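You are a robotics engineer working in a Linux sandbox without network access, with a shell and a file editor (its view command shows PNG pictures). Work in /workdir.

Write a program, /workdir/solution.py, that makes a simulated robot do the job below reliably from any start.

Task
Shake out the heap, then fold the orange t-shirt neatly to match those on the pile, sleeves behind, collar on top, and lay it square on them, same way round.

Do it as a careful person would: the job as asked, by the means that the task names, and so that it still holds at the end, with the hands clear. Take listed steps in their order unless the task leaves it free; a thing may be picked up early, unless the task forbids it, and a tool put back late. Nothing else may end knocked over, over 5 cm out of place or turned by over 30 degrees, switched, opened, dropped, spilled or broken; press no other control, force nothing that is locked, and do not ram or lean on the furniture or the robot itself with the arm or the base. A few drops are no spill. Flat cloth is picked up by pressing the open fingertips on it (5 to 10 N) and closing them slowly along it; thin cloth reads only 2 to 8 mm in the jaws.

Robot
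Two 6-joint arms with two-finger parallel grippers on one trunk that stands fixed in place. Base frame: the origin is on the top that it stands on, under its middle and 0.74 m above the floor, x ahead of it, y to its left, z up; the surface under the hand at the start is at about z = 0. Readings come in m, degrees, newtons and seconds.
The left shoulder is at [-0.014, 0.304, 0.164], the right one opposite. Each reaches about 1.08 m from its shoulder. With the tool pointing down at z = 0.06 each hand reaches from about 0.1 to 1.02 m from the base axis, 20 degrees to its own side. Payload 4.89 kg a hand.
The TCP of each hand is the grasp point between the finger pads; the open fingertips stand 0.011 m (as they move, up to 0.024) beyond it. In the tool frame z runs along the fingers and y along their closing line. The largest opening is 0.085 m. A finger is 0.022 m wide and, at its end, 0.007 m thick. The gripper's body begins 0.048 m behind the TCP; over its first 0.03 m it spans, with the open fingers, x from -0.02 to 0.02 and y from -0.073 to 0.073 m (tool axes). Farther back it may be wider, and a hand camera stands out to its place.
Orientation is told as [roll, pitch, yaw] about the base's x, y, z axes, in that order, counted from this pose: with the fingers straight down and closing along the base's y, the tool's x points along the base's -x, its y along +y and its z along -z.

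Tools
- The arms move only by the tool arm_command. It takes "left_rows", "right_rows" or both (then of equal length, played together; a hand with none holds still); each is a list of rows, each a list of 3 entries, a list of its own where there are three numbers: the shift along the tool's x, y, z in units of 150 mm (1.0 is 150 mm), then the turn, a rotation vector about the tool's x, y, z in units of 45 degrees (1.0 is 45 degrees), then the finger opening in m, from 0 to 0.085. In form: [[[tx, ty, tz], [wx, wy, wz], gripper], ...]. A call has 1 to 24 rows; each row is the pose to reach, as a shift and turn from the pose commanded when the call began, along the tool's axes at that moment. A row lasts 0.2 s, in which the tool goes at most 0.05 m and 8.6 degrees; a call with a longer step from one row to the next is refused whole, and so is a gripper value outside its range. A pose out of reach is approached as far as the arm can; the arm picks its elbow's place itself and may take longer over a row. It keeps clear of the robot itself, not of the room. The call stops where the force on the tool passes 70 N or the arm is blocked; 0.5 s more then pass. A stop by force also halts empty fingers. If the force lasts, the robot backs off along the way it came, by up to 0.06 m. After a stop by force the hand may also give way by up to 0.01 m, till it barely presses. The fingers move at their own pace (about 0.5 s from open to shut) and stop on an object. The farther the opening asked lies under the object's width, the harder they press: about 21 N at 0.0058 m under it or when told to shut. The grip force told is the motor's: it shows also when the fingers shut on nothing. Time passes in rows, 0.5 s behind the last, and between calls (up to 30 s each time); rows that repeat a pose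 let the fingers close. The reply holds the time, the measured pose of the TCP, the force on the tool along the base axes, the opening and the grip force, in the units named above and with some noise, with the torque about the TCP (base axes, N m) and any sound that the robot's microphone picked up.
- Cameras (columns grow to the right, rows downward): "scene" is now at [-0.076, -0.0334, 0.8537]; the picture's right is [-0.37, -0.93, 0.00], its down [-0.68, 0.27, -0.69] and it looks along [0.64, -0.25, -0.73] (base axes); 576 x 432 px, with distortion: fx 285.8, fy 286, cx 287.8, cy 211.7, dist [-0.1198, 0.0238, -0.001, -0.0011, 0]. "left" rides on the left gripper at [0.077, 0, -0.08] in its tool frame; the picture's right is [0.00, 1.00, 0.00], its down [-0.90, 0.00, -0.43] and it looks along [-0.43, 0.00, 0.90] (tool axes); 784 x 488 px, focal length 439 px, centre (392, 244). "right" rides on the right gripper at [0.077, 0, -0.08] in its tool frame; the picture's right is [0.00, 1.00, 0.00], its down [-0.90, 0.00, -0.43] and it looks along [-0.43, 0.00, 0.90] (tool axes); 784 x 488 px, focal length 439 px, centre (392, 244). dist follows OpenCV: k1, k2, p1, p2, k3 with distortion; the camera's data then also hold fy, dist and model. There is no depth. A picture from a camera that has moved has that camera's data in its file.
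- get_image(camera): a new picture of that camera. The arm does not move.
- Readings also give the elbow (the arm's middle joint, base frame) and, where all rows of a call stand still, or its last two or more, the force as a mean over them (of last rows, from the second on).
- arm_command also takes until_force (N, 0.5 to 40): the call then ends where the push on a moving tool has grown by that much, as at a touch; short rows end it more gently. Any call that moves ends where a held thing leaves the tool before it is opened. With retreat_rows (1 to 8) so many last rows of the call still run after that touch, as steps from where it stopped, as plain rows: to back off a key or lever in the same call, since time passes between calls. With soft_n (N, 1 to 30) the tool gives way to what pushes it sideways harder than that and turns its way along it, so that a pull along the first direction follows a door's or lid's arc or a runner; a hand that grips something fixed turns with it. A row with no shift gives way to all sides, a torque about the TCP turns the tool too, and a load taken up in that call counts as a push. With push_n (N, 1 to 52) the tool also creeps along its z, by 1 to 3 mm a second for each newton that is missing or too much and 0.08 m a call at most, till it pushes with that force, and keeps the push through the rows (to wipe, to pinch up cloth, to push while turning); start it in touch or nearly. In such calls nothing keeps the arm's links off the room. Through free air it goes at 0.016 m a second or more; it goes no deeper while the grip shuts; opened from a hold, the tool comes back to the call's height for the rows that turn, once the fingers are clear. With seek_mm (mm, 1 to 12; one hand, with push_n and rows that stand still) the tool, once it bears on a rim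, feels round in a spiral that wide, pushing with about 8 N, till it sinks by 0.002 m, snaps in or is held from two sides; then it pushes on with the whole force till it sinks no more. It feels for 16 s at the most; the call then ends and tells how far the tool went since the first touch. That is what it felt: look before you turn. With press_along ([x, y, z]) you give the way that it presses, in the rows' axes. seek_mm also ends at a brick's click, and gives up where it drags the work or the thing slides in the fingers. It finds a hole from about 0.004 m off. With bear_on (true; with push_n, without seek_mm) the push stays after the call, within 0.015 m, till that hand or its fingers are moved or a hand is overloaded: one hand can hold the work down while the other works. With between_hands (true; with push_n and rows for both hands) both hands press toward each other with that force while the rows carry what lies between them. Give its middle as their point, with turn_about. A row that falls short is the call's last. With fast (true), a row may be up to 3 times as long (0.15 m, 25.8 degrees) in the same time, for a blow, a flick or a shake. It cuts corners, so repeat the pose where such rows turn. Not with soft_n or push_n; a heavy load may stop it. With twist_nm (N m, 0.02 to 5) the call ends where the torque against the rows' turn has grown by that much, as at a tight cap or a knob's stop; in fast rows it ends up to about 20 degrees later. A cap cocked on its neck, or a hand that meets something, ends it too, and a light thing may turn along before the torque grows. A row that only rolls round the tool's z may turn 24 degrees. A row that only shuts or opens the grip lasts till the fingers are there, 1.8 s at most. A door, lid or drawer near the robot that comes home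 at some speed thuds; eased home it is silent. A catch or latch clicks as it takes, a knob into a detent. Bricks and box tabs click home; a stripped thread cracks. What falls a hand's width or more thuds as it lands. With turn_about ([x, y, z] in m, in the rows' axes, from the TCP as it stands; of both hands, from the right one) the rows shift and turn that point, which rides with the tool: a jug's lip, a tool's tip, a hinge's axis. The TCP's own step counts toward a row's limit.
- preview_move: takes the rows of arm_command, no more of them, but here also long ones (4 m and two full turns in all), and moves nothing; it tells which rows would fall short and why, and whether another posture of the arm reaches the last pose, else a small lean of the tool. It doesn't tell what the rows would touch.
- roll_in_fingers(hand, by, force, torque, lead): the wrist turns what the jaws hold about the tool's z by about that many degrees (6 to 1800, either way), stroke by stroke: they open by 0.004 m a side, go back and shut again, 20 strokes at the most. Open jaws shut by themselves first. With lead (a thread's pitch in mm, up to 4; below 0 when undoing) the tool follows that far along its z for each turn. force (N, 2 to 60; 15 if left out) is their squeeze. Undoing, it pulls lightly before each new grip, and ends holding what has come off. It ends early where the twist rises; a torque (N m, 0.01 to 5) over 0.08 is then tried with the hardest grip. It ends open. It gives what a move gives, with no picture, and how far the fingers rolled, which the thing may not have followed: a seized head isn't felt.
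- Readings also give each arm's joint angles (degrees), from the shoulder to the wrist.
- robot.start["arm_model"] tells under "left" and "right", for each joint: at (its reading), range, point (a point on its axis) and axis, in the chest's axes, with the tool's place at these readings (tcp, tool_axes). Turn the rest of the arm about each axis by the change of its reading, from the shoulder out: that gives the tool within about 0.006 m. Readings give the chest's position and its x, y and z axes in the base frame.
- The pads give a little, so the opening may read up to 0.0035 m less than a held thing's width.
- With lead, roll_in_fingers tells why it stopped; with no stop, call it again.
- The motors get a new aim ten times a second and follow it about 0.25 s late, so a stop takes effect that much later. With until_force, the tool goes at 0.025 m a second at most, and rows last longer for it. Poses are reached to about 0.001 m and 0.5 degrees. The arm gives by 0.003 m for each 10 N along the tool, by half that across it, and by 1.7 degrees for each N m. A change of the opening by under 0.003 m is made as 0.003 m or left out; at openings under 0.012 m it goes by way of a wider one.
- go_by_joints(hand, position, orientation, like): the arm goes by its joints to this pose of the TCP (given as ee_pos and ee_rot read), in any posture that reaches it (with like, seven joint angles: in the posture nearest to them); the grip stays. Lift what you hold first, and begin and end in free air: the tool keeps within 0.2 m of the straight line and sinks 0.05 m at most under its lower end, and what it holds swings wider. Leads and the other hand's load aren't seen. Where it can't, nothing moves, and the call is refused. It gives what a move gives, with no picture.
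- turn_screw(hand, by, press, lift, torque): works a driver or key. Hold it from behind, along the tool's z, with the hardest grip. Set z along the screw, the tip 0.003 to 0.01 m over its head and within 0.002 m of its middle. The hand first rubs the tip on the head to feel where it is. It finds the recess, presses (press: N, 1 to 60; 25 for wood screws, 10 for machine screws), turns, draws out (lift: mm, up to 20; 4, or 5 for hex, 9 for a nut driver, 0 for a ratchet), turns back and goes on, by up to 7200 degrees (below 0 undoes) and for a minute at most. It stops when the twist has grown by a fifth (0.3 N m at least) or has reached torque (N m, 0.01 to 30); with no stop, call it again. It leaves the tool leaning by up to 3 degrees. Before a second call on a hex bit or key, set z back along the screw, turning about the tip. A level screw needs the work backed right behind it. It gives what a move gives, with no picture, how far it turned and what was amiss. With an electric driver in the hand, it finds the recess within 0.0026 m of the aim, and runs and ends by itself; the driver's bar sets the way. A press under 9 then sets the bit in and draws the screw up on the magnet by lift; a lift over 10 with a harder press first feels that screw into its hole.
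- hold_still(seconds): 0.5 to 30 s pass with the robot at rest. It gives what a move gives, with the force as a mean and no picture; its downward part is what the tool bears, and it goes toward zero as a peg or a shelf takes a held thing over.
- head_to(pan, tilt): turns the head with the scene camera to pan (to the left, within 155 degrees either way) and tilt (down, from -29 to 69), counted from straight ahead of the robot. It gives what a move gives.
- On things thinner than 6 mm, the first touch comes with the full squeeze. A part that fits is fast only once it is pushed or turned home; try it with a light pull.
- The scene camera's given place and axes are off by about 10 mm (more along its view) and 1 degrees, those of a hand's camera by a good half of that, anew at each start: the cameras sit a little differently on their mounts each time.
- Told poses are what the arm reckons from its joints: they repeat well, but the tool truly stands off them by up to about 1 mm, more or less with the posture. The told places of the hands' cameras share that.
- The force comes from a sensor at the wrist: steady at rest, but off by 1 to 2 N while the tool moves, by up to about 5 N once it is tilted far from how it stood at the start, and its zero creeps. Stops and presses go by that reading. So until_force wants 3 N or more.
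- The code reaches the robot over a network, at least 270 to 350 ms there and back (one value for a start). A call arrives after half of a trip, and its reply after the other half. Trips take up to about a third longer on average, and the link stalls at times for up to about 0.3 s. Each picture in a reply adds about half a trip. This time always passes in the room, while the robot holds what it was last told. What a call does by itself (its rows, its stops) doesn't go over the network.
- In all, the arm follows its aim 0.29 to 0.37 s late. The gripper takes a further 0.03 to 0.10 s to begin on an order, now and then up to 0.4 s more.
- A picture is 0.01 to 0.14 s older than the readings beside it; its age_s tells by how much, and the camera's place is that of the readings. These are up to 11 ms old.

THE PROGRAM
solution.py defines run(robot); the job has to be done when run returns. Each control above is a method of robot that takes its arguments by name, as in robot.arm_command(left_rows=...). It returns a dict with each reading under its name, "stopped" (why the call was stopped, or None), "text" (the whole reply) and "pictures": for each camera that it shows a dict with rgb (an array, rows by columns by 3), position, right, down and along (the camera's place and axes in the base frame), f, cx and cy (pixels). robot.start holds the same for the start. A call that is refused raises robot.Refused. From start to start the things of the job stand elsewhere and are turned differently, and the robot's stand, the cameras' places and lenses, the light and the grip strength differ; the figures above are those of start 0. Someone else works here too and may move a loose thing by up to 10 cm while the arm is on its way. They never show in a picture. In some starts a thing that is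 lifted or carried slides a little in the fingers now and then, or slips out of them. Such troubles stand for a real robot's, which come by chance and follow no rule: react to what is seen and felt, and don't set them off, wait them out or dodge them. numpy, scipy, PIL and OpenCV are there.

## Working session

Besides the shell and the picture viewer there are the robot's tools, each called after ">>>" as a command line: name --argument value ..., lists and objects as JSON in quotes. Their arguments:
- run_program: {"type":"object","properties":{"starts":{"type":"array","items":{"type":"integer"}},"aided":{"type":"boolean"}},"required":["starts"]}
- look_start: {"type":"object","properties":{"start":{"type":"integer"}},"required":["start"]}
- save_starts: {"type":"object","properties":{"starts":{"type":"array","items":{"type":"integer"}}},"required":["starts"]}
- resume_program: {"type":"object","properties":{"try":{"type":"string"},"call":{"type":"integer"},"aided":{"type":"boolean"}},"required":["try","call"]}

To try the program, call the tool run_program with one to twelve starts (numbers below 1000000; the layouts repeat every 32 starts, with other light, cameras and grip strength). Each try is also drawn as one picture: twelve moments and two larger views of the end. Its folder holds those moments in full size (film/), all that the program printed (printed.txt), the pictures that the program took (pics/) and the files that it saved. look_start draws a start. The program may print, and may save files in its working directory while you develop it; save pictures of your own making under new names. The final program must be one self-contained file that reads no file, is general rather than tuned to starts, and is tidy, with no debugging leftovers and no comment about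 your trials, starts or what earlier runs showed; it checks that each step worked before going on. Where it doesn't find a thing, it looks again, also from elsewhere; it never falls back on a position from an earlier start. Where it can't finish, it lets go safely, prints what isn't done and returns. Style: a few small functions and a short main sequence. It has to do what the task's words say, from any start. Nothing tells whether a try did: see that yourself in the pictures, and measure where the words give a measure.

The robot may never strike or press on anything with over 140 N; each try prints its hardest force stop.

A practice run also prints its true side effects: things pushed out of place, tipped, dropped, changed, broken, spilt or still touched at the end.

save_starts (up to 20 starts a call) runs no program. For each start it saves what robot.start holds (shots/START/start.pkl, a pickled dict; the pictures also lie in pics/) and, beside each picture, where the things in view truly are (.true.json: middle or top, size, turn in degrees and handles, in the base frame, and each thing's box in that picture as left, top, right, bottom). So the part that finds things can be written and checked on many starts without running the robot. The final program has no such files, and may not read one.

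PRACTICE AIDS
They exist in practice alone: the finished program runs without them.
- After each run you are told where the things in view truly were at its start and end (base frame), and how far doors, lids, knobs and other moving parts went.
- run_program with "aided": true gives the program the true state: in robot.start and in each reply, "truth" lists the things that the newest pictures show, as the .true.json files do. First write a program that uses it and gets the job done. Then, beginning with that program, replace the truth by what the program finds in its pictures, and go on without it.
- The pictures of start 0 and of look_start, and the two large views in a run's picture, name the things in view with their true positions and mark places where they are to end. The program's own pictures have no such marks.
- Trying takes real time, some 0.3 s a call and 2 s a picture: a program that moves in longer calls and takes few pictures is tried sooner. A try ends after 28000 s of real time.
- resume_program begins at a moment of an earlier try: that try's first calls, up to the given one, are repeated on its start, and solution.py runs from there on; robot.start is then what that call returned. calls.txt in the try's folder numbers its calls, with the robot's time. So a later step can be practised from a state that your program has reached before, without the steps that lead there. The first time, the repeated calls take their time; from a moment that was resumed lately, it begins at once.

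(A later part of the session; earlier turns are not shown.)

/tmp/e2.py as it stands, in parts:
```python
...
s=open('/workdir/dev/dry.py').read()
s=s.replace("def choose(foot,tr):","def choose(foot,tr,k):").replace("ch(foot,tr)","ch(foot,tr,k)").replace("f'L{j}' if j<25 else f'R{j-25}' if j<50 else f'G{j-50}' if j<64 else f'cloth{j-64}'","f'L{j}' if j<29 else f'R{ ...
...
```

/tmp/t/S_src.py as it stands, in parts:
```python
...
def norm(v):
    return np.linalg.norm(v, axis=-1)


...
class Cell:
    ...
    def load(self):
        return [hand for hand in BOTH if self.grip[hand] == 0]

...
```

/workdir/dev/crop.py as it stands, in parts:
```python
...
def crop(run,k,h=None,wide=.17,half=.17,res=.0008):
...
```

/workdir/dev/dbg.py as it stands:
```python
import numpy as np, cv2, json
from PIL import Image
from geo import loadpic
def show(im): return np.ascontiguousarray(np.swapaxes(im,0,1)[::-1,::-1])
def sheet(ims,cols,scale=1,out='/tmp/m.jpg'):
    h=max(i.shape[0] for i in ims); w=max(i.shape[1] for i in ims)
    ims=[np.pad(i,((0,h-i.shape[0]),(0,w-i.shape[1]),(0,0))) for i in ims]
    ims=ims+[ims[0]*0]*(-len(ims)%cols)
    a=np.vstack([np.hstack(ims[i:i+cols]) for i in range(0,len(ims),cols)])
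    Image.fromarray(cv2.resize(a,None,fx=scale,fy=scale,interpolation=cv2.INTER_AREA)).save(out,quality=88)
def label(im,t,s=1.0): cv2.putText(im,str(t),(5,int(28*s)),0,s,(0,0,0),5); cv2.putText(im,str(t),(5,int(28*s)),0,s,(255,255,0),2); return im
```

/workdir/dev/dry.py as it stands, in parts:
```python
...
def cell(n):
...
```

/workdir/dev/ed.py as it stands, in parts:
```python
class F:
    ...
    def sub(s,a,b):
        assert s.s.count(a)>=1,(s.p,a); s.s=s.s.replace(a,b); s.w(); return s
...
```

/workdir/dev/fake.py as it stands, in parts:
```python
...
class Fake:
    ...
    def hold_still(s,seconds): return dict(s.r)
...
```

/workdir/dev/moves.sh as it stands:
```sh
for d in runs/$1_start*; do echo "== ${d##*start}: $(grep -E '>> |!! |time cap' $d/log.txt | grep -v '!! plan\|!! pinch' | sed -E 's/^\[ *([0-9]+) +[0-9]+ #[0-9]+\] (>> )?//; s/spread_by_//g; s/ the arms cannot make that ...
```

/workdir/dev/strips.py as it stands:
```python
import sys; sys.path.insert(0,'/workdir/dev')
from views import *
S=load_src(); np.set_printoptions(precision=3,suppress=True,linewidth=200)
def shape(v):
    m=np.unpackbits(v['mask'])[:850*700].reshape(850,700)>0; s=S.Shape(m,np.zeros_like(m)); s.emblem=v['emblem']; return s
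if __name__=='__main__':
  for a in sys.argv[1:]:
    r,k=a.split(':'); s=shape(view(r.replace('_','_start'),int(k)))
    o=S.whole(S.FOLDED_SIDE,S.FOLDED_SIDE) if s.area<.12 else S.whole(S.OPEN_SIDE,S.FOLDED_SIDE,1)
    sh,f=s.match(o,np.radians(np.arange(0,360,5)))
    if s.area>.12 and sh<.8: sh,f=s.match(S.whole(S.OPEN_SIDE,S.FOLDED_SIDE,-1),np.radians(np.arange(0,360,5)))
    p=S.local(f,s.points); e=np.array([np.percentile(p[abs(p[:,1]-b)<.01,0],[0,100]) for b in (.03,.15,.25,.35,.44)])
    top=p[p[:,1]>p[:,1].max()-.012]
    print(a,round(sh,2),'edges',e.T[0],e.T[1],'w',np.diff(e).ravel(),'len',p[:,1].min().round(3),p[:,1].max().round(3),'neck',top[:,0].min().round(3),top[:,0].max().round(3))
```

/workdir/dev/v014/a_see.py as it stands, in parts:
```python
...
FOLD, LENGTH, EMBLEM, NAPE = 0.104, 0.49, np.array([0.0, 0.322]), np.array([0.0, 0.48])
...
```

```bash
cd /workdir; grep -v truth runs/015_start384/log.txt | sed -n '/>> fold_across/,/>> dangle/p' | cut -c1-220 | head -30; for s in 387 392 398 417 420 425 431 450 453 458 470; do echo "$s: $(sed -n '/>> fold_across/,/>> lay_on/p' runs/015_start$s/log.txt | grep 'shut\|release' | sed 's/.*shut 10//; s/.*release.* w\(0.[0-9]*\) r.* w\(0.[0-9]*\)/ rel \1 \2/' | tr '\n' ';')"; done; python3 dev/crop.py 0.6 6 $(for s in 384 387 392 398 417 420 425 431 450 453 458 470; do echo 015_$s:6; done)
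```

```text
[  848  140 #43] >> fold_across
[  861  147 #47] picture 4 look 2
[  861  147 #47] side 4.38
[  861  147 #47] look Shape(area 0.098 c [ 0.324 -0.118] emb None) 
[  861  147 #47] check [ 0.146 -0.285  0.754] 
[  865  147 #47] plan (0, (16, 2, 6)) 
[  883  163 #51] aim [ 0.004 -0.   ] [-0. -0.]
[  899  168 #52]   call:  left hand out of reach, approached as far as the arm can: row 15 (row 15: the arm would meet the other arm; short by 0.005 m and 5.0 degrees) model -0.009 k3 l[ 0.109 -0.213  0.012][-47.  -7.  1
[  936  171 #53]   shut 10 l 16deg w0.002 r 44deg w0.0024
[  987  174 #55]   call:  left hand out of reach, approached as far as the arm can: row 1 (row 1: the arm would meet the other arm; short by 0.008 m and 0.0 degrees) model -0.007 k61 l[ 0.112 -0.212  0.015][-47.  -7.  14
[ 1020  178 #56]   shut 10 l 16deg w0.0 r 44deg w0.0
[ 1062  181 #58]   call: stopped in row 1 (left hand): the arm was blocked (arm near the other arm); the commanded pose is now the measured one left hand out of reach, approached as far as the arm can: row 1 (row 1: the 
[ 1101  183 #59]   shut 10 l 16deg w0.0015 r 44deg w0.0071
[ 1101  183 #59] pinch  l[ 0.114 -0.217  0.006][-47.  -7.  14.] F[0. 3. 9.] w0.0015 r[ 0.201 -0.311  0.009][133.  30. -32.] F[-2.  3. 16.] w0.0071
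[ 1207  189 #60]   call: stopped in row 21 (left hand): the held thing left the tool; the commanded pose is now the measured one model -0.004 k61 l[0.366 0.032 0.116][-47.  15.  31.] F[1. 0. 1.] w0.0 r[ 0.477 -0.084  0.1
[ 1207  189 #60] !! fold_across the shirt slipped from the fingers
[ 1207  189 #60] >> let_go
[ 1242  191 #61] release l[ 0.356 -0.119  0.116][-47.  15.  31.] F[1. 1. 1.] w0.0853 r[ 0.466 -0.236  0.06 ][133.  32.  13.] F[0. 1. 2.] w0.006
[ 1280  195 #63] let_go  l[ 0.356 -0.119  0.116][-47.  15.  31.] F[1. 1. 1.] w0.0853 r[ 0.482 -0.228  0.185][133.  31.  13.] F[0. 0. 1.] w0.03
[ 1296  204 #67] picture 5 look 2
[ 1296  204 #67] side 4.57
[ 1296  204 #67] look Shape(area 0.056 c [ 0.418 -0.092] emb None) 
[ 1296  204 #67] fold_lines () 
[ 1296  204 #67] >> dangle
387:  l 2deg w0.0027 r 43deg w0.002; r 43deg w0.0027; rel 0.0027 0.0027;
392:  l 18deg w0.0019 r 32deg w0.0019; l 18deg w0.0041 r 32deg w0.0051; rel 0.0041 0.0049;
398:  l 3deg w0.0039 r 17deg w0.0044; rel 0.0036 0.0039;
417:  l 18deg w0.0029 r 40deg w0.0029; rel 0.0025 0.0025;
420:  l 10deg w0.0032 r 6deg w0.0024; r 6deg w0.0036; rel 0.0032 0.0032;
425:  l 13deg w0.0016 r 46deg w0.0016; l 13deg w0.0019 r 46deg w0.0; l 13deg w0.0024 r 46deg w0.0016; rel 0.0019 0.0016;
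431:  l 3deg w0.0024 r 50deg w0.0019; l 3deg w0.0035 r 50deg w0.0032; rel 0.0032 0.0032;
450:  l 10deg w0.0024 r 38deg w0.0024; l 10deg w0.0053 r 38deg w0.004; rel 0.0053 0.004;
453:  l 1deg w0.0027 r 42deg w0.0023; r 42deg w0.004; rel 0.0027 0.0036;
458:  l 5deg w0.0032 r 53deg w0.0019; r 53deg w0.0026; r 53deg w0.0035; rel 0.0029 0.0032;
470:  l 21deg w0.0021 r 5deg w0.0027; l 21deg w0.0044; rel 0.004 0.0023;
```

View /tmp/m.jpg

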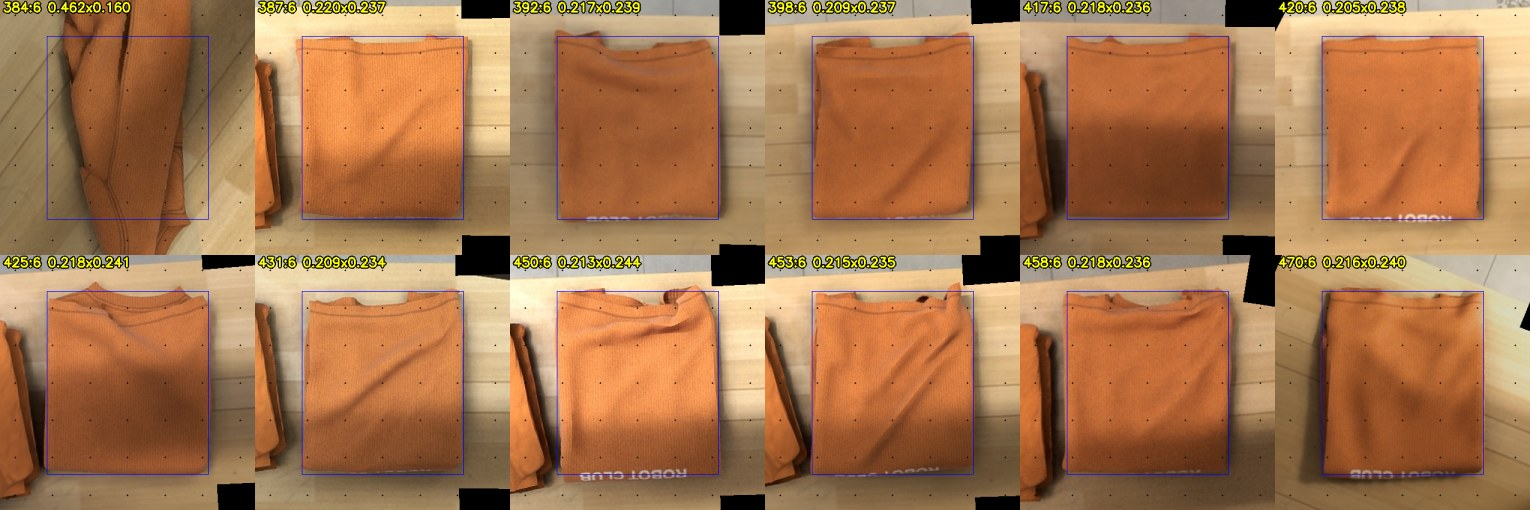

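```bash
cd /workdir; for f in runs/014_start*/log.txt; do echo "$f: $(sed -n '/>> fold_across/,/>> lay_on/p' $f | grep 'shut\|release\|call' | sed 's/.*shut 10//; s/.*release.* w\(0.[0-9]*\) r.* w\(0.[0-9]*\)/ rel \1 \2/; s/.*call.*/CALL/' | tr '\n' ';')"; done; echo; for f in runs/014_start*/log.txt; do echo "$f: $(sed -n '/>> lay_on/,/>> check/p' $f | grep 'shut\|release\|call' | sed 's/.*shut 10//; s/.*release.* w\(0.[0-9]*\) r.* w\(0.[0-9]*\)/ rel \1 \2/; s/.*call.*/CALL/' | tr '\n' ';')"; done; grep -h "call:" runs/014_start*/log.txt | cut -c1-200 | head -40
```

```text
runs/014_start320/log.txt:  l 42deg w0.004 r 39deg w0.0032; rel 0.004 0.0027;
runs/014_start330/log.txt:  l 6deg w0.0028 r 40deg w0.0024; r 40deg w0.0028; rel 0.0028 0.0028; l 17deg w0.0028 r 7deg w0.0032; rel 0.0024 0.0032; l 13deg w0.0024 r 5deg w0.0038; l 13deg w0.0046; rel 0.0046 0.0035;
runs/014_start336/log.txt:  l 15deg w0.0025 r 9deg w0.0025; l 15deg w0.0032 r 9deg w0.0032; rel 0.0032 0.0032;
runs/014_start344/log.txt:  l 9deg w0.002 r 4deg w0.0024; l 9deg w0.0036 r 3deg w0.0069; rel 0.0036 0.0064;
runs/014_start346/log.txt: CALL; l 25deg w0.0032 r 28deg w0.004; rel 0.0032 0.0036;
runs/014_start350/log.txt:  l 6deg w0.0043 r 3deg w0.004; rel 0.004 0.0036;
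runs/014_start361/log.txt:  l 11deg w0.0016 r 58deg w0.0021; l 11deg w0.0023 r 58deg w0.0029; l 11deg w0.0052; rel 0.0047 0.0029;
runs/014_start367/log.txt:  l 6deg w0.0027 r 8deg w0.002; r 8deg w0.0037; rel 0.0027 0.0031;
runs/014_start369/log.txt:  l 30deg w0.0028 r 29deg w0.0032; rel 0.0028 0.0028;
runs/014_start372/log.txt:  l 13deg w0.0044 r 5deg w0.0022; r 5deg w0.0037; rel 0.0044 0.0037;
runs/014_start379/log.txt:  l 16deg w0.002 r 5deg w0.0024; l 16deg w0.0036 r 5deg w0.006; rel 0.0036 0.0056;
runs/014_start383/log.txt:  l 2deg w0.0023 r 41deg w0.0019; l 2deg w0.0049 r 41deg w0.0046; rel 0.0046 0.0042;

runs/014_start320/log.txt:  l 12deg w0.0072 r 12deg w0.0076; rel 0.0068 0.0072;
runs/014_start330/log.txt:  l 12deg w0.0063 r 12deg w0.0021; r 12deg w0.0066; rel 0.0059 0.0053; l 12deg w0.0073 r 8deg w0.0063; rel 0.0066 0.0056; l 12deg w0.0066 r 6deg w0.0077; rel 0.0056 0.0073;
runs/014_start336/log.txt:  l 0deg w0.0055 r 11deg w0.0087; rel 0.0055 0.0084;
runs/014_start344/log.txt:  l 12deg w0.0069 r 7deg w0.0084; rel 0.006 0.0076;
runs/014_start346/log.txt:  l 13deg w0.0076 r 9deg w0.0071; rel 0.0063 0.0063;
runs/014_start350/log.txt:  l 14deg w0.0076 r 4deg w0.0076; rel 0.0072 0.0068;
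runs/014_start361/log.txt:  l 2deg w0.0068 r 12deg w0.006; rel 0.0068 0.0052;
runs/014_start367/log.txt:  l 13deg w0.0065 r 9deg w0.0065; rel 0.0061 0.0061;
runs/014_start369/log.txt:  l 12deg w0.0063 r 19deg w0.0028; r 19deg w0.0049; rel 0.0059 0.0046;
runs/014_start372/log.txt:  l 11deg w0.0081 r 3deg w0.007; rel 0.0067 0.0063;
runs/014_start379/log.txt:  l 12deg w0.006 r 7deg w0.0056; rel 0.0056 0.0052;
runs/014_start383/log.txt:  l 12deg w0.0072 r 12deg w0.0061; rel 0.0072 0.0061;
[ 2682  374 #131]   call: stopped in row 2 (left hand): the force on the tool changed by as much as was asked; the commanded pose now lies on the row's line, as far along as the tool got model 0.059 k
[ 4917  933 #308]   call: stopped in row 2 (right hand): the force on the tool changed by as much as was asked; the commanded pose now lies on the row's line, as far along as the tool got model 0.023 
[ 1048  140 #46]   call: stopped in row 2 (left hand): the force on the tool changed by as much as was asked; the commanded pose now lies on the row's line, as far along as the tool got model 0.017 k1
[ 4227  783 #215]   call: stopped in row 2 (left hand): the force on the tool changed by as much as was asked; the commanded pose now lies on the row's line, as far along as the tool got model 0.018 k
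[ 1113  141 #48]   call: stopped in row 2 (right hand): the force on the tool changed by as much as was asked; the commanded pose now lies on the row's line, as far along as the tool got model 0.057 k
[ 1872  232 #75]   call: stopped in row 2 (left hand): the force on the tool changed by as much as was asked; the commanded pose now lies on the row's line, as far along as the tool got model 0.050 k4
[ 1365  205 #61]   call: stopped in row 2 (left hand): the force on the tool changed by as much as was asked; the commanded pose now lies on the row's line, as far along as the tool got model 0.024 k5
[ 2026  306 #90]   call: stopped in row 2 (left hand): the force on the tool changed by as much as was asked; the commanded pose now lies on the row's line, as far along as the tool got model 0.012 k3
[ 2477  435 #121]   call: stopped in row 2 (right hand): the force on the tool changed by as much as was asked; the commanded pose now lies on the row's line, as far along as the tool got model 0.022 
[ 2967  558 #153]   call:  right hand out of reach, approached as far as the arm can: row 8 (row 8: the arm would meet the other arm; short by 0.007 m and 5.0 degrees) model 0.003 k61 l[ 0.116 -0.242 
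[ 3058  572 #156]   call: stopped in row 2 (left hand): the force on the tool changed by as much as was asked; the commanded pose now lies on the row's line, as far along as the tool got model 0.035 k
[ 3368  636 #173]   call: stopped in row 1 (right hand): the force on the tool changed by as much as was asked; the commanded pose now lies on the row's line, as far along as the tool got model 0.012 
[ 3931  785 #216]   call:  left hand out of reach, approached as far as the arm can: row 4 (row 4: the arm would meet the other arm; short by 0.006 m and 2.0 degrees) model 0.002 k66 l[ 0.434 -0.447  
[ 1153  144 #46]   call: stopped in row 2 (left hand): the force on the tool changed by as much as was asked; the commanded pose now lies on the row's line, as far along as the tool got model 0.037 k4
[ 1374  167 #53]   call:  model -0.019 k64 l[0.332 0.249 0.37 ][31. -4. -1.] F[-1. -0. -0.] w0.0853 r[ 0.442 -0.464  0.138][-35.  -1.  18.] F[-1.  1.  1.] w0.0853
[ 1379  178 #60]   call: stopped in row 2 (left hand): the force on the tool changed by as much as was asked; the commanded pose now lies on the row's line, as far along as the tool got model 0.021 k3
[ 1956  278 #90]   call: stopped in row 2 (left hand): the force on the tool changed by as much as was asked; the commanded pose now lies on the row's line, as far along as the tool got model 0.033 k3
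[ 3650  561 #162]   call: stopped in row 2 (left hand): the force on the tool changed by as much as was asked; the commanded pose now lies on the row's line, as far along as the tool got model 0.061 k
[ 4238  695 #197]   call:  right hand out of reach, approached as far as the arm can: row 7 (row 7: the arm would meet the other arm; short by 0.009 m and 2.0 degrees) model 0.009 k9 l[ 0.016 -0.175  
[ 1699  239 #78]   call: stopped in row 2 (left hand): the force on the tool changed by as much as was asked; the commanded pose now lies on the row's line, as far along as the tool got model 0.022 k4
[ 1689  228 #76]   call: stopped in row 2 (left hand): the force on the tool changed by as much as was asked; the commanded pose now lies on the row's line, as far along as the tool got model 0.060 k3
[ 2215  322 #108]   call: stopped in row 2 (right hand): the force on the tool changed by as much as was asked; the commanded pose now lies on the row's line, as far along as the tool got model 0.060 
[ 1023  142 #47]   call: stopped in row 2 (left hand): the force on the tool changed by as much as was asked; the commanded pose now lies on the row's line, as far along as the tool got model 0.011 k3
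```

```bash
cd /workdir; cat > dev/v/y_var.py <<'EOF'
import os
try: _n = int(os.getcwd().split('start')[-1].split('_')[0])
except ValueError: _n = int(os.environ.get('N', 0))
V = dict(twist=90, lean=40, crease=.243, in_a=.02, in_b=.012, w=.04, end_z=.02, cap=3000, open_a=.04, cuff_in=.012, open_b=.028, cuff=.007, hem=.009, once=True)
V.update(fold=[.1, .097][_n // 64 % 2], pause=_n // 32 % 2)
EOF
cat > /tmp/e.py <<'EOF'
import sys; sys.path.insert(0,'/workdir/dev')
from ed import F
F('a_see').sub("FOLD, LENGTH, EMBLEM, NAPE = 0.104,", "FOLD, LENGTH, EMBLEM, NAPE = V['fold'],").sub("np.array([0.207, 0.24])\n", "np.array([0.207, 0.24])\nSHOULDER_GRIPS = np.array([(-0.14, 0.446), (0.14, 0.446)])\n")
F('d_task').sub("    cell.robot.hold_still(seconds=0.8)\n", "    if V['pause'] or thickness < 0.004:\n        cell.robot.hold_still(seconds=0.8)\n").sub("size[0] / 2 - 0.022", "size[0] / 2 - 0.02")
EOF
python3 /tmp/e.py; cat > build.sh <<'EOF'
#!/bin/sh
cd /workdir/dev/v; cat y_var.py a_see.py b_arm.py c_cell.py d_task.py z_dev.py > /workdir/solution.py
EOF
grep -n "load_src" -A8 dev/lib.py | head -30; sh build.sh; python3 -c "import solution as s; print(s.V, s.FOLD)"
```

```text
4:def load_src(parts=('a_see','b_arm','c_cell','d_task','y_var')):
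5-    m=types.ModuleType('S'); src=''.join(open(f'/workdir/dev/v/{p}.py').read() for p in parts)
6-    open('/tmp/t/S_src.py','w').write(src)
7-    exec(compile(src,'/tmp/t/S_src.py','exec'),m.__dict__); return m
8-def pic(path):
9-    d=json.load(open(path[:-4]+'.json')); d={k:np.array(v) if isinstance(v,list) else v for k,v in d.items()}
10-    d['rgb']=np.array(Image.open(path).convert('RGB')); return d
11-def handpics(run):
12-    fs=sorted(f for f in glob.glob(run+'/pics/*.png') if 'scene' not in f)
{'twist': 90, 'lean': 40, 'crease': 0.243, 'in_a': 0.02, 'in_b': 0.012, 'w': 0.04, 'end_z': 0.02, 'cap': 3000, 'open_a': 0.04, 'cuff_in': 0.012, 'open_b': 0.028, 'cuff': 0.007, 'hem': 0.009, 'once': True, 'fold': 0.1, 'pause': 0} 0.1
```

```bash
cd /workdir; sed -i "s/parts=('a_see','b_arm','c_cell','d_task','y_var')/parts=('y_var','a_see','b_arm','c_cell','d_task')/" dev/lib.py
```

```text
(no output)
```

>>> run_program --starts '[512,519,523,545,552,562,578,585,599,611,613,637]' --aided true

```text
start 512: the program ran to its end; ended at 228 s after 80 calls; force stops 0; side effects: none; picture: runs/016_start512/film.png
truly, at the start (base frame, m): orange t-shirt middle [0.45, -0.391, 0.002], its own corners (two of the hem, then the upper outer ends) [[0.502, -0.705, 0.002], [0.762, -0.449, 0.003], [0.557, -0.109, 0.003], [0.165, -0.494, 0.003]], the middle of its top edge [0.293, -0.232, 0.002], 100% lying open; folded orange t-shirt middle [0.253, 0.147, 0.031], turned 135.0 degrees; folded orange t-shirt middle [0.249, 0.139, 0.01], turned 132.0 degrees
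truly, at the end (base frame, m): orange t-shirt middle [0.271, 0.163, 0.054], its own corners (two of the hem, then the upper outer ends) [[0.226, 0.026, 0.052], [0.141, 0.114, 0.044], [0.301, 0.1, 0.06], [0.224, 0.202, 0.05]], the middle of its top edge [0.194, 0.078, 0.049], 26% lying open; folded orange t-shirt middle [0.253, 0.147, 0.031], turned 135.0 degrees; folded orange t-shirt middle [0.249, 0.139, 0.01], turned 132.0 degrees

start 519: the program ran to its end; ended at 250 s after 84 calls; force stops 0; side effects: none; picture: runs/016_start519/film.png
truly, at the start (base frame, m): orange t-shirt middle [0.463, -0.3, 0.002], its own corners (two of the hem, then the upper outer ends) [[0.52, -0.613, 0.002], [0.776, -0.353, 0.003], [0.566, -0.016, 0.003], [0.18, -0.407, 0.003]], the middle of its top edge [0.304, -0.143, 0.002], 100% lying open; folded orange t-shirt middle [0.265, 0.192, 0.031], turned 134.0 degrees; folded orange t-shirt middle [0.261, 0.185, 0.01], turned 131.0 degrees
truly, at the end (base frame, m): orange t-shirt middle [0.275, 0.206, 0.053], its own corners (two of the hem, then the upper outer ends) [[0.22, 0.086, 0.057], [0.126, 0.181, 0.044], [0.288, 0.146, 0.05], [0.206, 0.206, 0.054]], the middle of its top edge [0.169, 0.153, 0.052], 27% lying open; folded orange t-shirt middle [0.265, 0.192, 0.031], turned 134.0 degrees; folded orange t-shirt middle [0.261, 0.185, 0.01], turned 131.0 degrees

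start 523: the program ran to its end; ended at 235 s after 79 calls; force stops 0; side effects: none; picture: runs/016_start523/film.png
truly, at the start (base frame, m): orange t-shirt middle [0.46, -0.304, 0.002], its own corners (two of the hem, then the upper outer ends) [[0.522, -0.615, 0.002], [0.773, -0.35, 0.003], [0.556, -0.018, 0.003], [0.179, -0.416, 0.003]], the middle of its top edge [0.297, -0.15, 0.002], 100% lying open
truly, at the end (base frame, m): orange t-shirt middle [0.25, 0.214, 0.053], its own corners (two of the hem, then the upper outer ends) [[0.219, 0.107, 0.046], [0.112, 0.195, 0.04], [0.252, 0.159, 0.049], [0.185, 0.184, 0.055]], the middle of its top edge [0.156, 0.127, 0.041], 30% lying open; folded orange t-shirt middle [0.253, 0.189, 0.01], turned 139.0 degrees

start 545: the program ran to its end; ended at 241 s after 84 calls; force stops 0; side effects: none; picture: runs/016_start545/film.png
truly, at the start (base frame, m): orange t-shirt middle [0.456, -0.384, 0.002], its own corners (two of the hem, then the upper outer ends) [[0.507, -0.697, 0.002], [0.768, -0.442, 0.003], [0.564, -0.101, 0.003], [0.171, -0.485, 0.003]], the middle of its top edge [0.3, -0.223, 0.002], 100% lying open; folded orange t-shirt middle [0.248, 0.115, 0.031], turned 140.0 degrees; folded orange t-shirt middle [0.245, 0.101, 0.01], turned 137.0 degrees
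truly, at the end (base frame, m): orange t-shirt middle [0.249, 0.122, 0.053], its own corners (two of the hem, then the upper outer ends) [[0.251, -0.015, 0.046], [0.135, 0.088, 0.045], [0.241, 0.041, 0.054], [0.186, 0.126, 0.059]], the middle of its top edge [0.162, 0.023, 0.039], 29% lying open; folded orange t-shirt middle [0.245, 0.101, 0.01], turned 137.0 degrees

start 552: the program ran to its end; ended at 220 s after 78 calls; force stops 0; side effects: none; picture: runs/016_start552/film.png
truly, at the start (base frame, m): orange t-shirt middle [0.466, -0.299, 0.002], its own corners (two of the hem, then the upper outer ends) [[0.514, -0.613, 0.002], [0.777, -0.361, 0.003], [0.576, -0.018, 0.003], [0.18, -0.398, 0.003]], the middle of its top edge [0.31, -0.138, 0.002], 100% lying open; folded orange t-shirt middle [0.24, 0.186, 0.031], turned 139.0 degrees; folded orange t-shirt middle [0.237, 0.173, 0.01], turned 136.0 degrees
truly, at the end (base frame, m): orange t-shirt middle [0.242, 0.184, 0.054], its own corners (two of the hem, then the upper outer ends) [[0.213, 0.068, 0.043], [0.117, 0.156, 0.047], [0.235, 0.121, 0.049], [0.172, 0.188, 0.056]], the middle of its top edge [0.166, 0.089, 0.041], 28% lying open; folded orange t-shirt middle [0.24, 0.186, 0.031], turned 139.0 degrees; folded orange t-shirt middle [0.237, 0.173, 0.01], turned 136.0 degrees

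start 562: the program ran to its end; ended at 241 s after 79 calls; force stops 0; side effects: none; picture: runs/016_start562/film.png
truly, at the start (base frame, m): orange t-shirt middle [0.462, -0.304, 0.002], its own corners (two of the hem, then the upper outer ends) [[0.509, -0.618, 0.002], [0.773, -0.367, 0.003], [0.573, -0.023, 0.003], [0.176, -0.402, 0.003]], the middle of its top edge [0.307, -0.142, 0.002], 100% lying open; folded orange t-shirt middle [0.252, 0.199, 0.031], turned 132.0 degrees
truly, at the end (base frame, m): orange t-shirt middle [0.26, 0.209, 0.054], its own corners (two of the hem, then the upper outer ends) [[0.194, 0.106, 0.05], [0.132, 0.177, 0.05], [0.28, 0.167, 0.051], [0.19, 0.219, 0.056]], the middle of its top edge [0.159, 0.134, 0.049], 27% lying open; folded orange t-shirt middle [0.252, 0.199, 0.031], turned 132.0 degrees; folded orange t-shirt middle [0.246, 0.192, 0.01], turned 129.0 degrees

start 578: the program ran to its end; ended at 226 s after 79 calls; force stops 0; side effects: none; picture: runs/016_start578/film.png
truly, at the start (base frame, m): orange t-shirt middle [0.452, -0.32, 0.002], its own corners (two of the hem, then the upper outer ends) [[0.504, -0.633, 0.002], [0.764, -0.377, 0.003], [0.559, -0.037, 0.003], [0.167, -0.422, 0.003]], the middle of its top edge [0.295, -0.16, 0.002], 100% lying open
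truly, at the end (base frame, m): orange t-shirt middle [0.262, 0.187, 0.055], its own corners (two of the hem, then the upper outer ends) [[0.26, 0.039, 0.05], [0.149, 0.145, 0.045], [0.292, 0.117, 0.059], [0.212, 0.181, 0.053]], the middle of its top edge [0.189, 0.09, 0.043], 26% lying open; folded orange t-shirt middle [0.257, 0.182, 0.031], turned 142.0 degrees; folded orange t-shirt middle [0.256, 0.166, 0.01], turned 140.0 degrees

start 585: the program ran to its end; ended at 222 s after 76 calls; force stops 0; side effects: none; picture: runs/016_start585/film.png
truly, at the start (base frame, m): orange t-shirt middle [0.459, -0.368, 0.002], its own corners (two of the hem, then the upper outer ends) [[0.516, -0.68, 0.002], [0.772, -0.42, 0.003], [0.561, -0.084, 0.003], [0.176, -0.475, 0.003]], the middle of its top edge [0.299, -0.211, 0.002], 100% lying open; folded orange t-shirt middle [0.25, 0.109, 0.031], turned 137.0 degrees; folded orange t-shirt middle [0.247, 0.099, 0.01], turned 135.0 degrees
truly, at the end (base frame, m): orange t-shirt middle [0.248, 0.115, 0.054], its own corners (two of the hem, then the upper outer ends) [[0.221, -0.023, 0.047], [0.124, 0.084, 0.05], [0.262, 0.038, 0.056], [0.175, 0.147, 0.053]], the middle of its top edge [0.167, 0.024, 0.041], 27% lying open; folded orange t-shirt middle [0.25, 0.109, 0.031], turned 137.0 degrees; folded orange t-shirt middle [0.247, 0.099, 0.01], turned 135.0 degrees

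start 599: the program ran to its end; ended at 238 s after 78 calls; force stops 0; side effects: none; picture: runs/016_start599/film.png
truly, at the start (base frame, m): orange t-shirt middle [0.459, -0.316, 0.002], its own corners (two of the hem, then the upper outer ends) [[0.513, -0.629, 0.002], [0.771, -0.371, 0.003], [0.564, -0.032, 0.002], [0.175, -0.419, 0.003]], the middle of its top edge [0.301, -0.157, 0.002], 100% lying open; folded orange t-shirt middle [0.245, 0.207, 0.031], turned 132.0 degrees; folded orange t-shirt middle [0.239, 0.2, 0.01], turned 129.0 degrees
truly, at the end (base frame, m): orange t-shirt middle [0.255, 0.216, 0.055], its own corners (two of the hem, then the upper outer ends) [[0.192, 0.126, 0.048], [0.111, 0.198, 0.047], [0.263, 0.157, 0.058], [0.19, 0.24, 0.057]], the middle of its top edge [0.159, 0.139, 0.044], 26% lying open; folded orange t-shirt middle [0.245, 0.207, 0.031], turned 132.0 degrees; folded orange t-shirt middle [0.239, 0.2, 0.01], turned 129.0 degrees

start 611: the program ran to its end; ended at 215 s after 75 calls; force stops 0; side effects: none; picture: runs/016_start611/film.png
truly, at the start (base frame, m): orange t-shirt middle [0.457, -0.311, 0.002], its own corners (two of the hem, then the upper outer ends) [[0.513, -0.623, 0.002], [0.77, -0.364, 0.003], [0.56, -0.027, 0.003], [0.174, -0.416, 0.003]], the middle of its top edge [0.298, -0.153, 0.002], 100% lying open; folded orange t-shirt middle [0.254, 0.175, 0.031], turned 137.0 degrees; folded orange t-shirt middle [0.252, 0.165, 0.01], turned 135.0 degrees
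truly, at the end (base frame, m): orange t-shirt middle [0.26, 0.188, 0.054], its own corners (two of the hem, then the upper outer ends) [[0.207, 0.065, 0.051], [0.127, 0.147, 0.052], [0.299, 0.13, 0.051], [0.188, 0.201, 0.062]], the middle of its top edge [0.167, 0.114, 0.053], 26% lying open; folded orange t-shirt middle [0.254, 0.175, 0.031], turned 137.0 degrees; folded orange t-shirt middle [0.252, 0.165, 0.01], turned 135.0 degrees

start 613: the program ran to its end; ended at 234 s after 79 calls; force stops 0; side effects: none; picture: runs/016_start613/film.png
truly, at the start (base frame, m): orange t-shirt middle [0.449, -0.326, 0.002], its own corners (two of the hem, then the upper outer ends) [[0.503, -0.638, 0.002], [0.762, -0.381, 0.003], [0.554, -0.042, 0.003], [0.165, -0.43, 0.003]], the middle of its top edge [0.291, -0.167, 0.002], 100% lying open; folded orange t-shirt middle [0.258, 0.186, 0.031], turned 146.0 degrees; folded orange t-shirt middle [0.259, 0.169, 0.01], turned 144.0 degrees
truly, at the end (base frame, m): orange t-shirt middle [0.271, 0.197, 0.054], its own corners (two of the hem, then the upper outer ends) [[0.264, 0.045, 0.046], [0.176, 0.129, 0.052], [0.293, 0.128, 0.055], [0.215, 0.218, 0.051]], the middle of its top edge [0.207, 0.091, 0.045], 27% lying open; folded orange t-shirt middle [0.258, 0.186, 0.031], turned 146.0 degrees; folded orange t-shirt middle [0.259, 0.169, 0.01], turned 144.0 degrees

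start 637: the program ran to its end; ended at 215 s after 75 calls; force stops 0; side effects: none; picture: runs/016_start637/film.png
truly, at the start (base frame, m): orange t-shirt middle [0.482, -0.283, 0.002], its own corners (two of the hem, then the upper outer ends) [[0.537, -0.595, 0.002], [0.795, -0.338, 0.003], [0.587, 0.001, 0.003], [0.199, -0.387, 0.003]], the middle of its top edge [0.324, -0.124, 0.002], 100% lying open; folded orange t-shirt middle [0.278, 0.168, 0.031], turned 134.0 degrees; folded orange t-shirt middle [0.273, 0.161, 0.01], turned 131.0 degrees
truly, at the end (base frame, m): orange t-shirt middle [0.284, 0.174, 0.054], its own corners (two of the hem, then the upper outer ends) [[0.241, 0.052, 0.052], [0.154, 0.137, 0.051], [0.307, 0.1, 0.056], [0.218, 0.197, 0.056]], the middle of its top edge [0.189, 0.095, 0.045], 27% lying open; folded orange t-shirt middle [0.278, 0.168, 0.031], turned 134.0 degrees; folded orange t-shirt middle [0.273, 0.161, 0.01], turned 131.0 degrees
```

```bash
cd /workdir; sh dev/moves.sh 016; python3 dev/flare.py 016; python3 dev/finals.py 016 > /tmp/f.txt; cut -c1-230 /tmp/f.txt; python3 - <<'EOF'
import pickle,glob,numpy as np
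for d in sorted(glob.glob('runs/016_start*')):
    f=sorted(glob.glob(d+'/view*.pkl'))[-1]
    v=pickle.load(open(f,'rb')); t=v['truth']; t=t['things'] if isinstance(t,dict) else t
    for x in t:
        if 'lies_open' in x:
            c=np.array(x['own_corners']); print(f,x['top_z'],np.linalg.norm(c[0]-c[1]).round(3),np.linalg.norm(c[2]-c[3]).round(3))
EOF
python3 dev/crop.py 0.9 4 $(tail -1 /tmp/f.txt)
```

```text
== 512: A,B,C,D,check_stack,time cap,  [ 2822  228 #78] end
== 519: A,B,C,D,check_stack,time cap,  [ 2769  250 #82] end
== 523: A,B,C,D,check_stack,time cap,  [ 2750  234 #77] end
== 545: A,B,C,D,check_stack,time cap,  [ 2855  240 #81] end
== 552: A,B,C,D,check_stack,time cap,  [ 2717  219 #75] end
== 562: A,B,C,D,check_stack,time cap,  [ 2957  240 #76] end
== 578: A,B,C,D,check_stack,time cap,  [ 2690  225 #77] end
== 585: A,B,C,D,check_stack,time cap,  [ 2677  221 #74] end
== 599: A,B,C,D,check_stack,time cap,  [ 3008  238 #76] end
== 611: A,B,C,D,check_stack,time cap,  [ 2858  214 #72] end
== 613: A,B,C,D,check_stack,time cap,  [ 2861  233 #76] end
== 637: A,B,C,D,check_stack,!! check_stack the shirt does not lie square on the pile,time cap,  [ 2492  214 #72] end
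016_start512 [ 188  197  200  207  211  212 -103  109 -109  128  202]
016_start519 [ 195  205  214  221  220  224 -116  108 -117  129  199]
016_start523 [ 205  209  217  229  230  234 -126  108 -130  123  205]
016_start545 [ 201  211  218  227  230  232 -116  116 -133  125  210]
016_start552 [ 197  201  207  218  221  221 -103  118 -130  120  204]
016_start562 [ 198  201  205  209  210  212 -106  106 -124  123  204]
016_start578 [ 188  195  206  212  214  216 -103  113 -120  121  209]
016_start585 [ 188  195  202  211  210  213 -108  105 -126  121  197]
016_start599 [ 194  199  198  201  200  207 -101  107 -127  127  201]
016_start611 [ 187  196  201  205  210  211 -109  102 -123  126  198]
016_start613 [ 192  201  208  211  214  220 -100  120 -117  126  206]
016_start637 [ 191  193  201  210  214  215 -106  109 -133  123  196]
016 mean [ 194.  200.  206.  213.  215.  218. -108.  110. -124.  124.  203.] 
    sd [5. 6. 7. 8. 8. 8. 7. 5. 7. 3. 4.]
016_start512 7 pile [0.205 0.225] med [0.098 0.102 0.106 0.121] out [0.004 0.007 0.003 0.007] emb [-0.005  0.06 ] turn 1.0 fill 0.99
016_start519 7 pile [0.205 0.226] med [0.111 0.103 0.109 0.122] out [0.005 0.005 0.008 0.008] emb [-0.01   0.055] turn -1.0 fill 0.97
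016_start523 7 pile [0.204 0.225] med [0.12  0.097 0.119 0.122] out [0.006 0.011 0.01  0.001] emb [-0.013  0.03 ] turn 2.0 fill 0.98
016_start545 7 pile [0.206 0.226] med [0.111 0.107 0.123 0.123] out [0.005 0.009 0.01  0.001] emb [-0.013  0.029] turn 1.0 fill 0.97
016_start552 7 pile [0.205 0.224] med [0.098 0.109 0.121 0.118] out [0.006 0.008 0.009 0.002] emb [0.01 0.03] turn 2.0 fill 0.98
016_start562 7 pile [0.205 0.228] med [0.104 0.101 0.116 0.113] out [0.002 0.005 0.007 0.01 ] emb [0.002 0.044] turn 1.0 fill 0.97
016_start578 7 pile [0.207 0.226] med [0.099 0.106 0.114 0.114] out [0.004 0.006 0.006 0.007] emb [-0.003  0.037] turn 1.0 fill 0.97
016_start585 7 pile [0.206 0.226] med [0.103 0.099 0.119 0.111] out [0.005 0.006 0.007 0.011] emb [-0.004  0.036] turn -2.0 fill 0.96
016_start599 7 pile [0.204 0.225] med [0.098 0.102 0.11  0.123] out [0.003 0.005 0.017 0.004] emb [0.003 0.041] turn 1.0 fill 0.98
016_start611 7 pile [0.206 0.228] med [0.102 0.099 0.111 0.119] out [0.008 0.003 0.012 0.007] emb [-0.005  0.05 ] turn -2.0 fill 0.98
016_start613 7 pile [0.206 0.225] med [0.098 0.108 0.109 0.118] out [0.002 0.011 0.008 0.008] emb [0.006 0.05 ] turn 2.0 fill 0.97
016_start637 7 pile [0.207 0.226] med [0.1   0.1   0.117 0.116] out [0.006 0.009 0.016 0.007] emb [-0.007  0.039] turn 3.0 fill 0.97
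016_512:7:.056 016_519:7:.056 016_523:7:.056 016_545:7:.056 016_552:7:.056 016_562:7:.056 016_578:7:.056 016_585:7:.056 016_599:7:.056 016_611:7:.056 016_613:7:.056 016_637:7:.056
runs/016_start512/view07.pkl 0.08 0.123 0.128
runs/016_start519/view07.pkl 0.08 0.134 0.102
runs/016_start523/view07.pkl 0.072 0.139 0.072
runs/016_start545/view07.pkl 0.075 0.155 0.101
runs/016_start552/view07.pkl 0.079 0.13 0.092
runs/016_start562/view07.pkl 0.078 0.094 0.104
runs/016_start578/view07.pkl 0.082 0.154 0.103
runs/016_start585/view07.pkl 0.074 0.144 0.139
runs/016_start599/view07.pkl 0.084 0.108 0.111
runs/016_start611/view07.pkl 0.08 0.115 0.132
runs/016_start613/view07.pkl 0.076 0.122 0.119
runs/016_start637/view07.pkl 0.077 0.122 0.132
```

View /tmp/m.jpg

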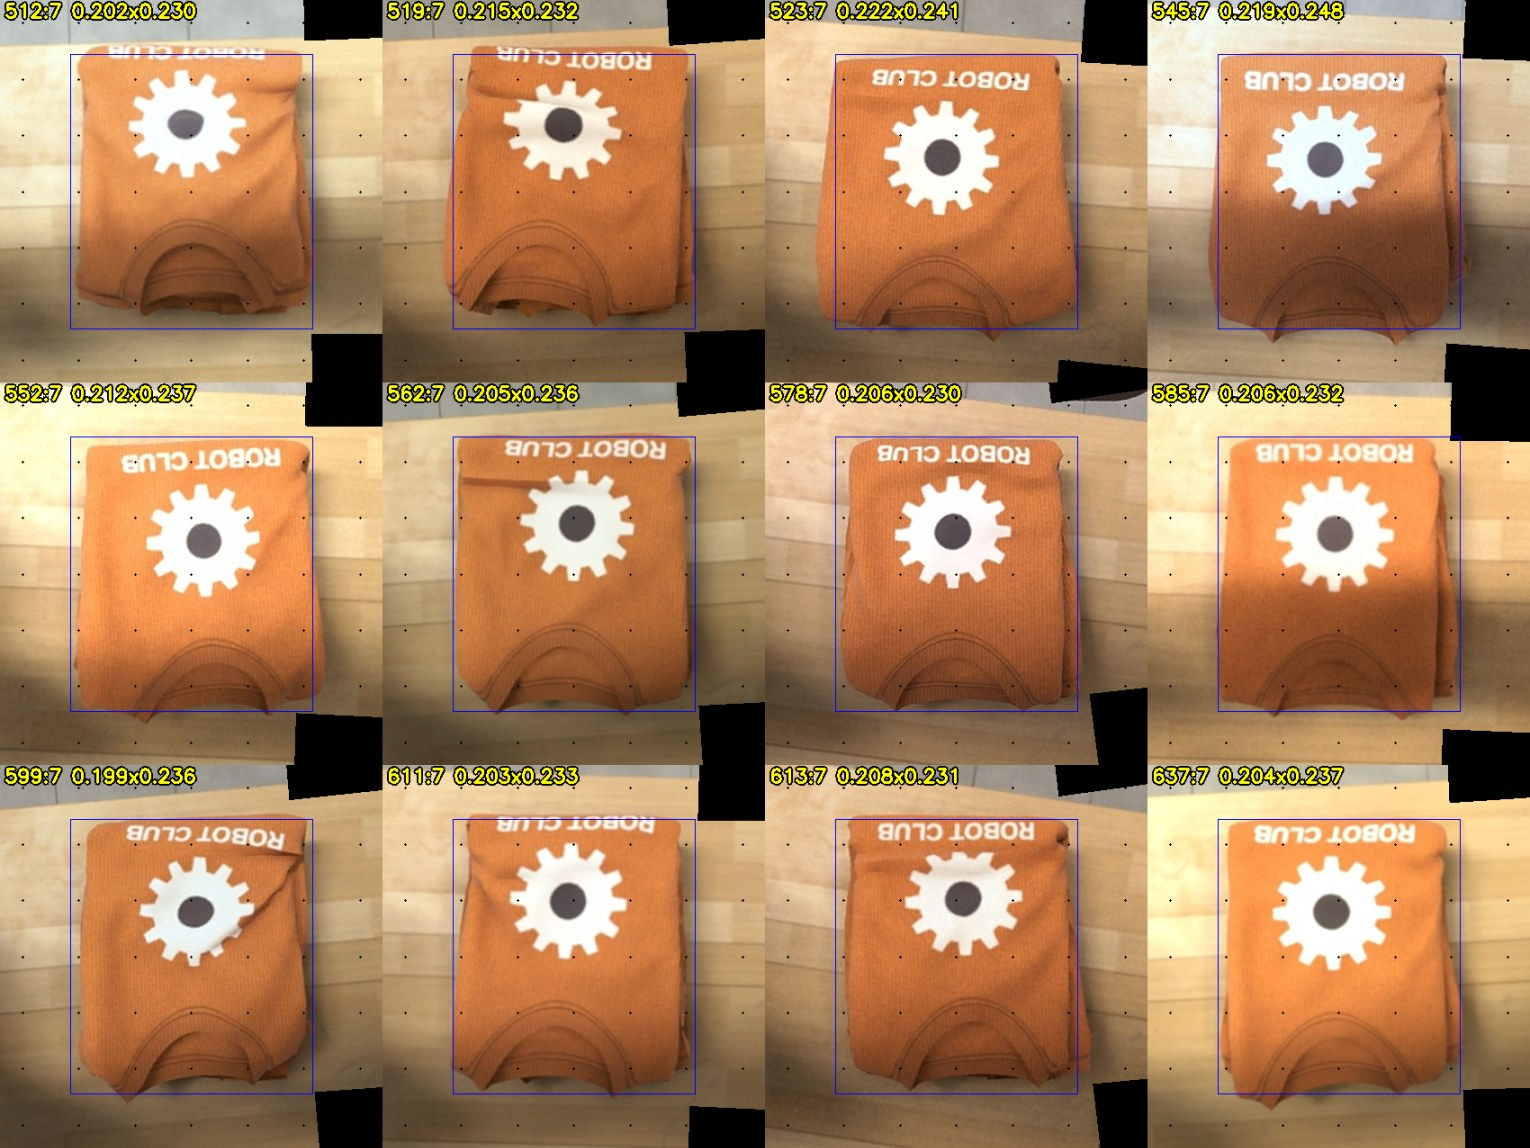

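```bash
cd /workdir; for f in runs/016_start*/log.txt; do echo "$f: $(sed -n '/>> lay_on/,/>> check/p' $f | grep 'shut\|release\|call\|aim' | sed 's/.*shut 10//; s/.*aim/aim/; s/.*release//; s/.*call.*/CALL/' | tr '\n' ';')"; done; python3 - <<'EOF'
from PIL import Image
import glob,numpy as np
ims=[]
for s in (512,519,523,562,599,613,585,637):
    im=Image.open(f'/workdir/runs/016_start{s}/film.png').crop((40,600,340,1000)); ims.append(np.array(im.crop((20,190,240,400)).resize((396,378),Image.LANCZOS).convert('RGB')))
Image.fromarray(np.vstack([np.hstack(ims[:4]),np.hstack(ims[4:])])).save('/tmp/m.jpg',quality=92)
EOF
ls runs/016_start599/film
```

```text
runs/016_start512/log.txt: aim [-0. -0.] [-0. -0.]; l 12deg w0.008 r 12deg w0.0071; l[0.268 0.272 0.061][-47.  15.  28.] F[ 0. -1.  1.] w0.0076 r[0.379 0.153 0.061][-47.  30.  12.] F[-0. -0.  2.] w0.0064;
runs/016_start519/log.txt: aim [-0.     0.004] [0.    0.008]; l 12deg w0.0072 r 4deg w0.0065; l[0.281 0.316 0.062][-47.  17.  27.] F[ 1. -1.  1.] w0.0067 r[0.389 0.198 0.06 ][132.  30.  11.] F[-2.  0.  1.] w0.006;
runs/016_start523/log.txt: aim [-0. -0.] [ 0. -0.]; l 12deg w0.0057 r 10deg w0.006; l[0.251 0.331 0.061][-40.  22.  20.] F[-0. -1. -0.] w0.0057 r[0.377 0.225 0.062][140.  28.  15.] F[-2. -0.  2.] w0.0057;
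runs/016_start545/log.txt: aim [-0. -0.] [-0. -0.]; l 12deg w0.0057 r 12deg w0.0059; l[0.247 0.244 0.062][-42.  15.  27.] F[ 0. -1.  1.] w0.0057 r[0.374 0.131 0.062][-42.  28.  14.] F[-2.  1.  1.] w0.0059;
runs/016_start552/log.txt: aim [-0. -0.] [-0.004  0.008]; l 12deg w0.0063 r 9deg w0.0076; l[0.243 0.311 0.061][-43.  24.  19.] F[ 0. -2.  0.] w0.0053 r[0.363 0.2   0.061][137.  29.  14.] F[-1.  1.  2.] w0.0071;
runs/016_start562/log.txt: aim [ 0.004 -0.   ] [0.    0.004]; l 13deg w0.0081 r 0deg w0.0067; l[0.269 0.323 0.061][-49.  19.  25.] F[ 3. -1. -0.] w0.0078 r[0.378 0.201 0.061][131.  31.  11.] F[-1. -1.  0.] w0.0067;
runs/016_start578/log.txt: aim [-0.     0.004] [ 0.004 -0.004]; l 9deg w0.0056 r 14deg w0.0071; l[0.249 0.309 0.062][-37.  24.  23.] F[ 0. -1.  0.] w0.0052 r[0.381 0.206 0.06 ][-38.  29.  16.] F[-0. -2.  2.] w0.0071;
runs/016_start585/log.txt: aim [-0. -0.] [ 0.004 -0.   ]; l 12deg w0.0064 r 12deg w0.0059; l[0.257 0.233 0.061][-43.  14.  29.] F[0. 0. 0.] w0.0059 r[0.371 0.126 0.061][-43.  29.  14.] F[ 0. -1.  3.] w0.0059;
runs/016_start599/log.txt: aim [-0. -0.] [0.    0.004]; l 12deg w0.0053 r 7deg w0.0084; l[0.266 0.328 0.061][-50.  19.  23.] F[ 0. -2.  0.] w0.0053 r[0.369 0.208 0.062][130.  31.  10.] F[-1.  0.  2.] w0.0084;
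runs/016_start611/log.txt: aim [0.004 0.004] [ 0.004 -0.   ]; l 13deg w0.0081 r 3deg w0.0063; l[0.262 0.299 0.061][-43.  18.  25.] F[ 0. -0.  1.] w0.007 r[0.378 0.194 0.062][-43.  29.  13.] F[ 0. -1.  1.] w0.0059;
runs/016_start613/log.txt: aim [-0. -0.] [-0.004  0.004]; l 8deg w0.0081 r 12deg w0.0075; l[0.248 0.312 0.061][-37.  21.  20.] F[ 0. -1.  0.] w0.0075 r[0.38  0.215 0.062][144.  28.  17.] F[-1.  1.  0.] w0.0073;
runs/016_start637/log.txt: aim [0.004 0.004] [ 0. -0.]; l 15deg w0.0068 r 1deg w0.0076; l[0.295 0.291 0.061][-48.  14.  29.] F[ 0. -2. -1.] w0.0064 r[0.401 0.175 0.061][-48.  30.  11.] F[-3. -1. -1.] w0.0064;
00_0s.png
01_15s.png
02_40s.png
03_87s.png
04_103s.png
05_120s.png
06_132s.png
07_152s.png
08_173s.png
09_195s.png
10_224s.png
11_238s.png
```

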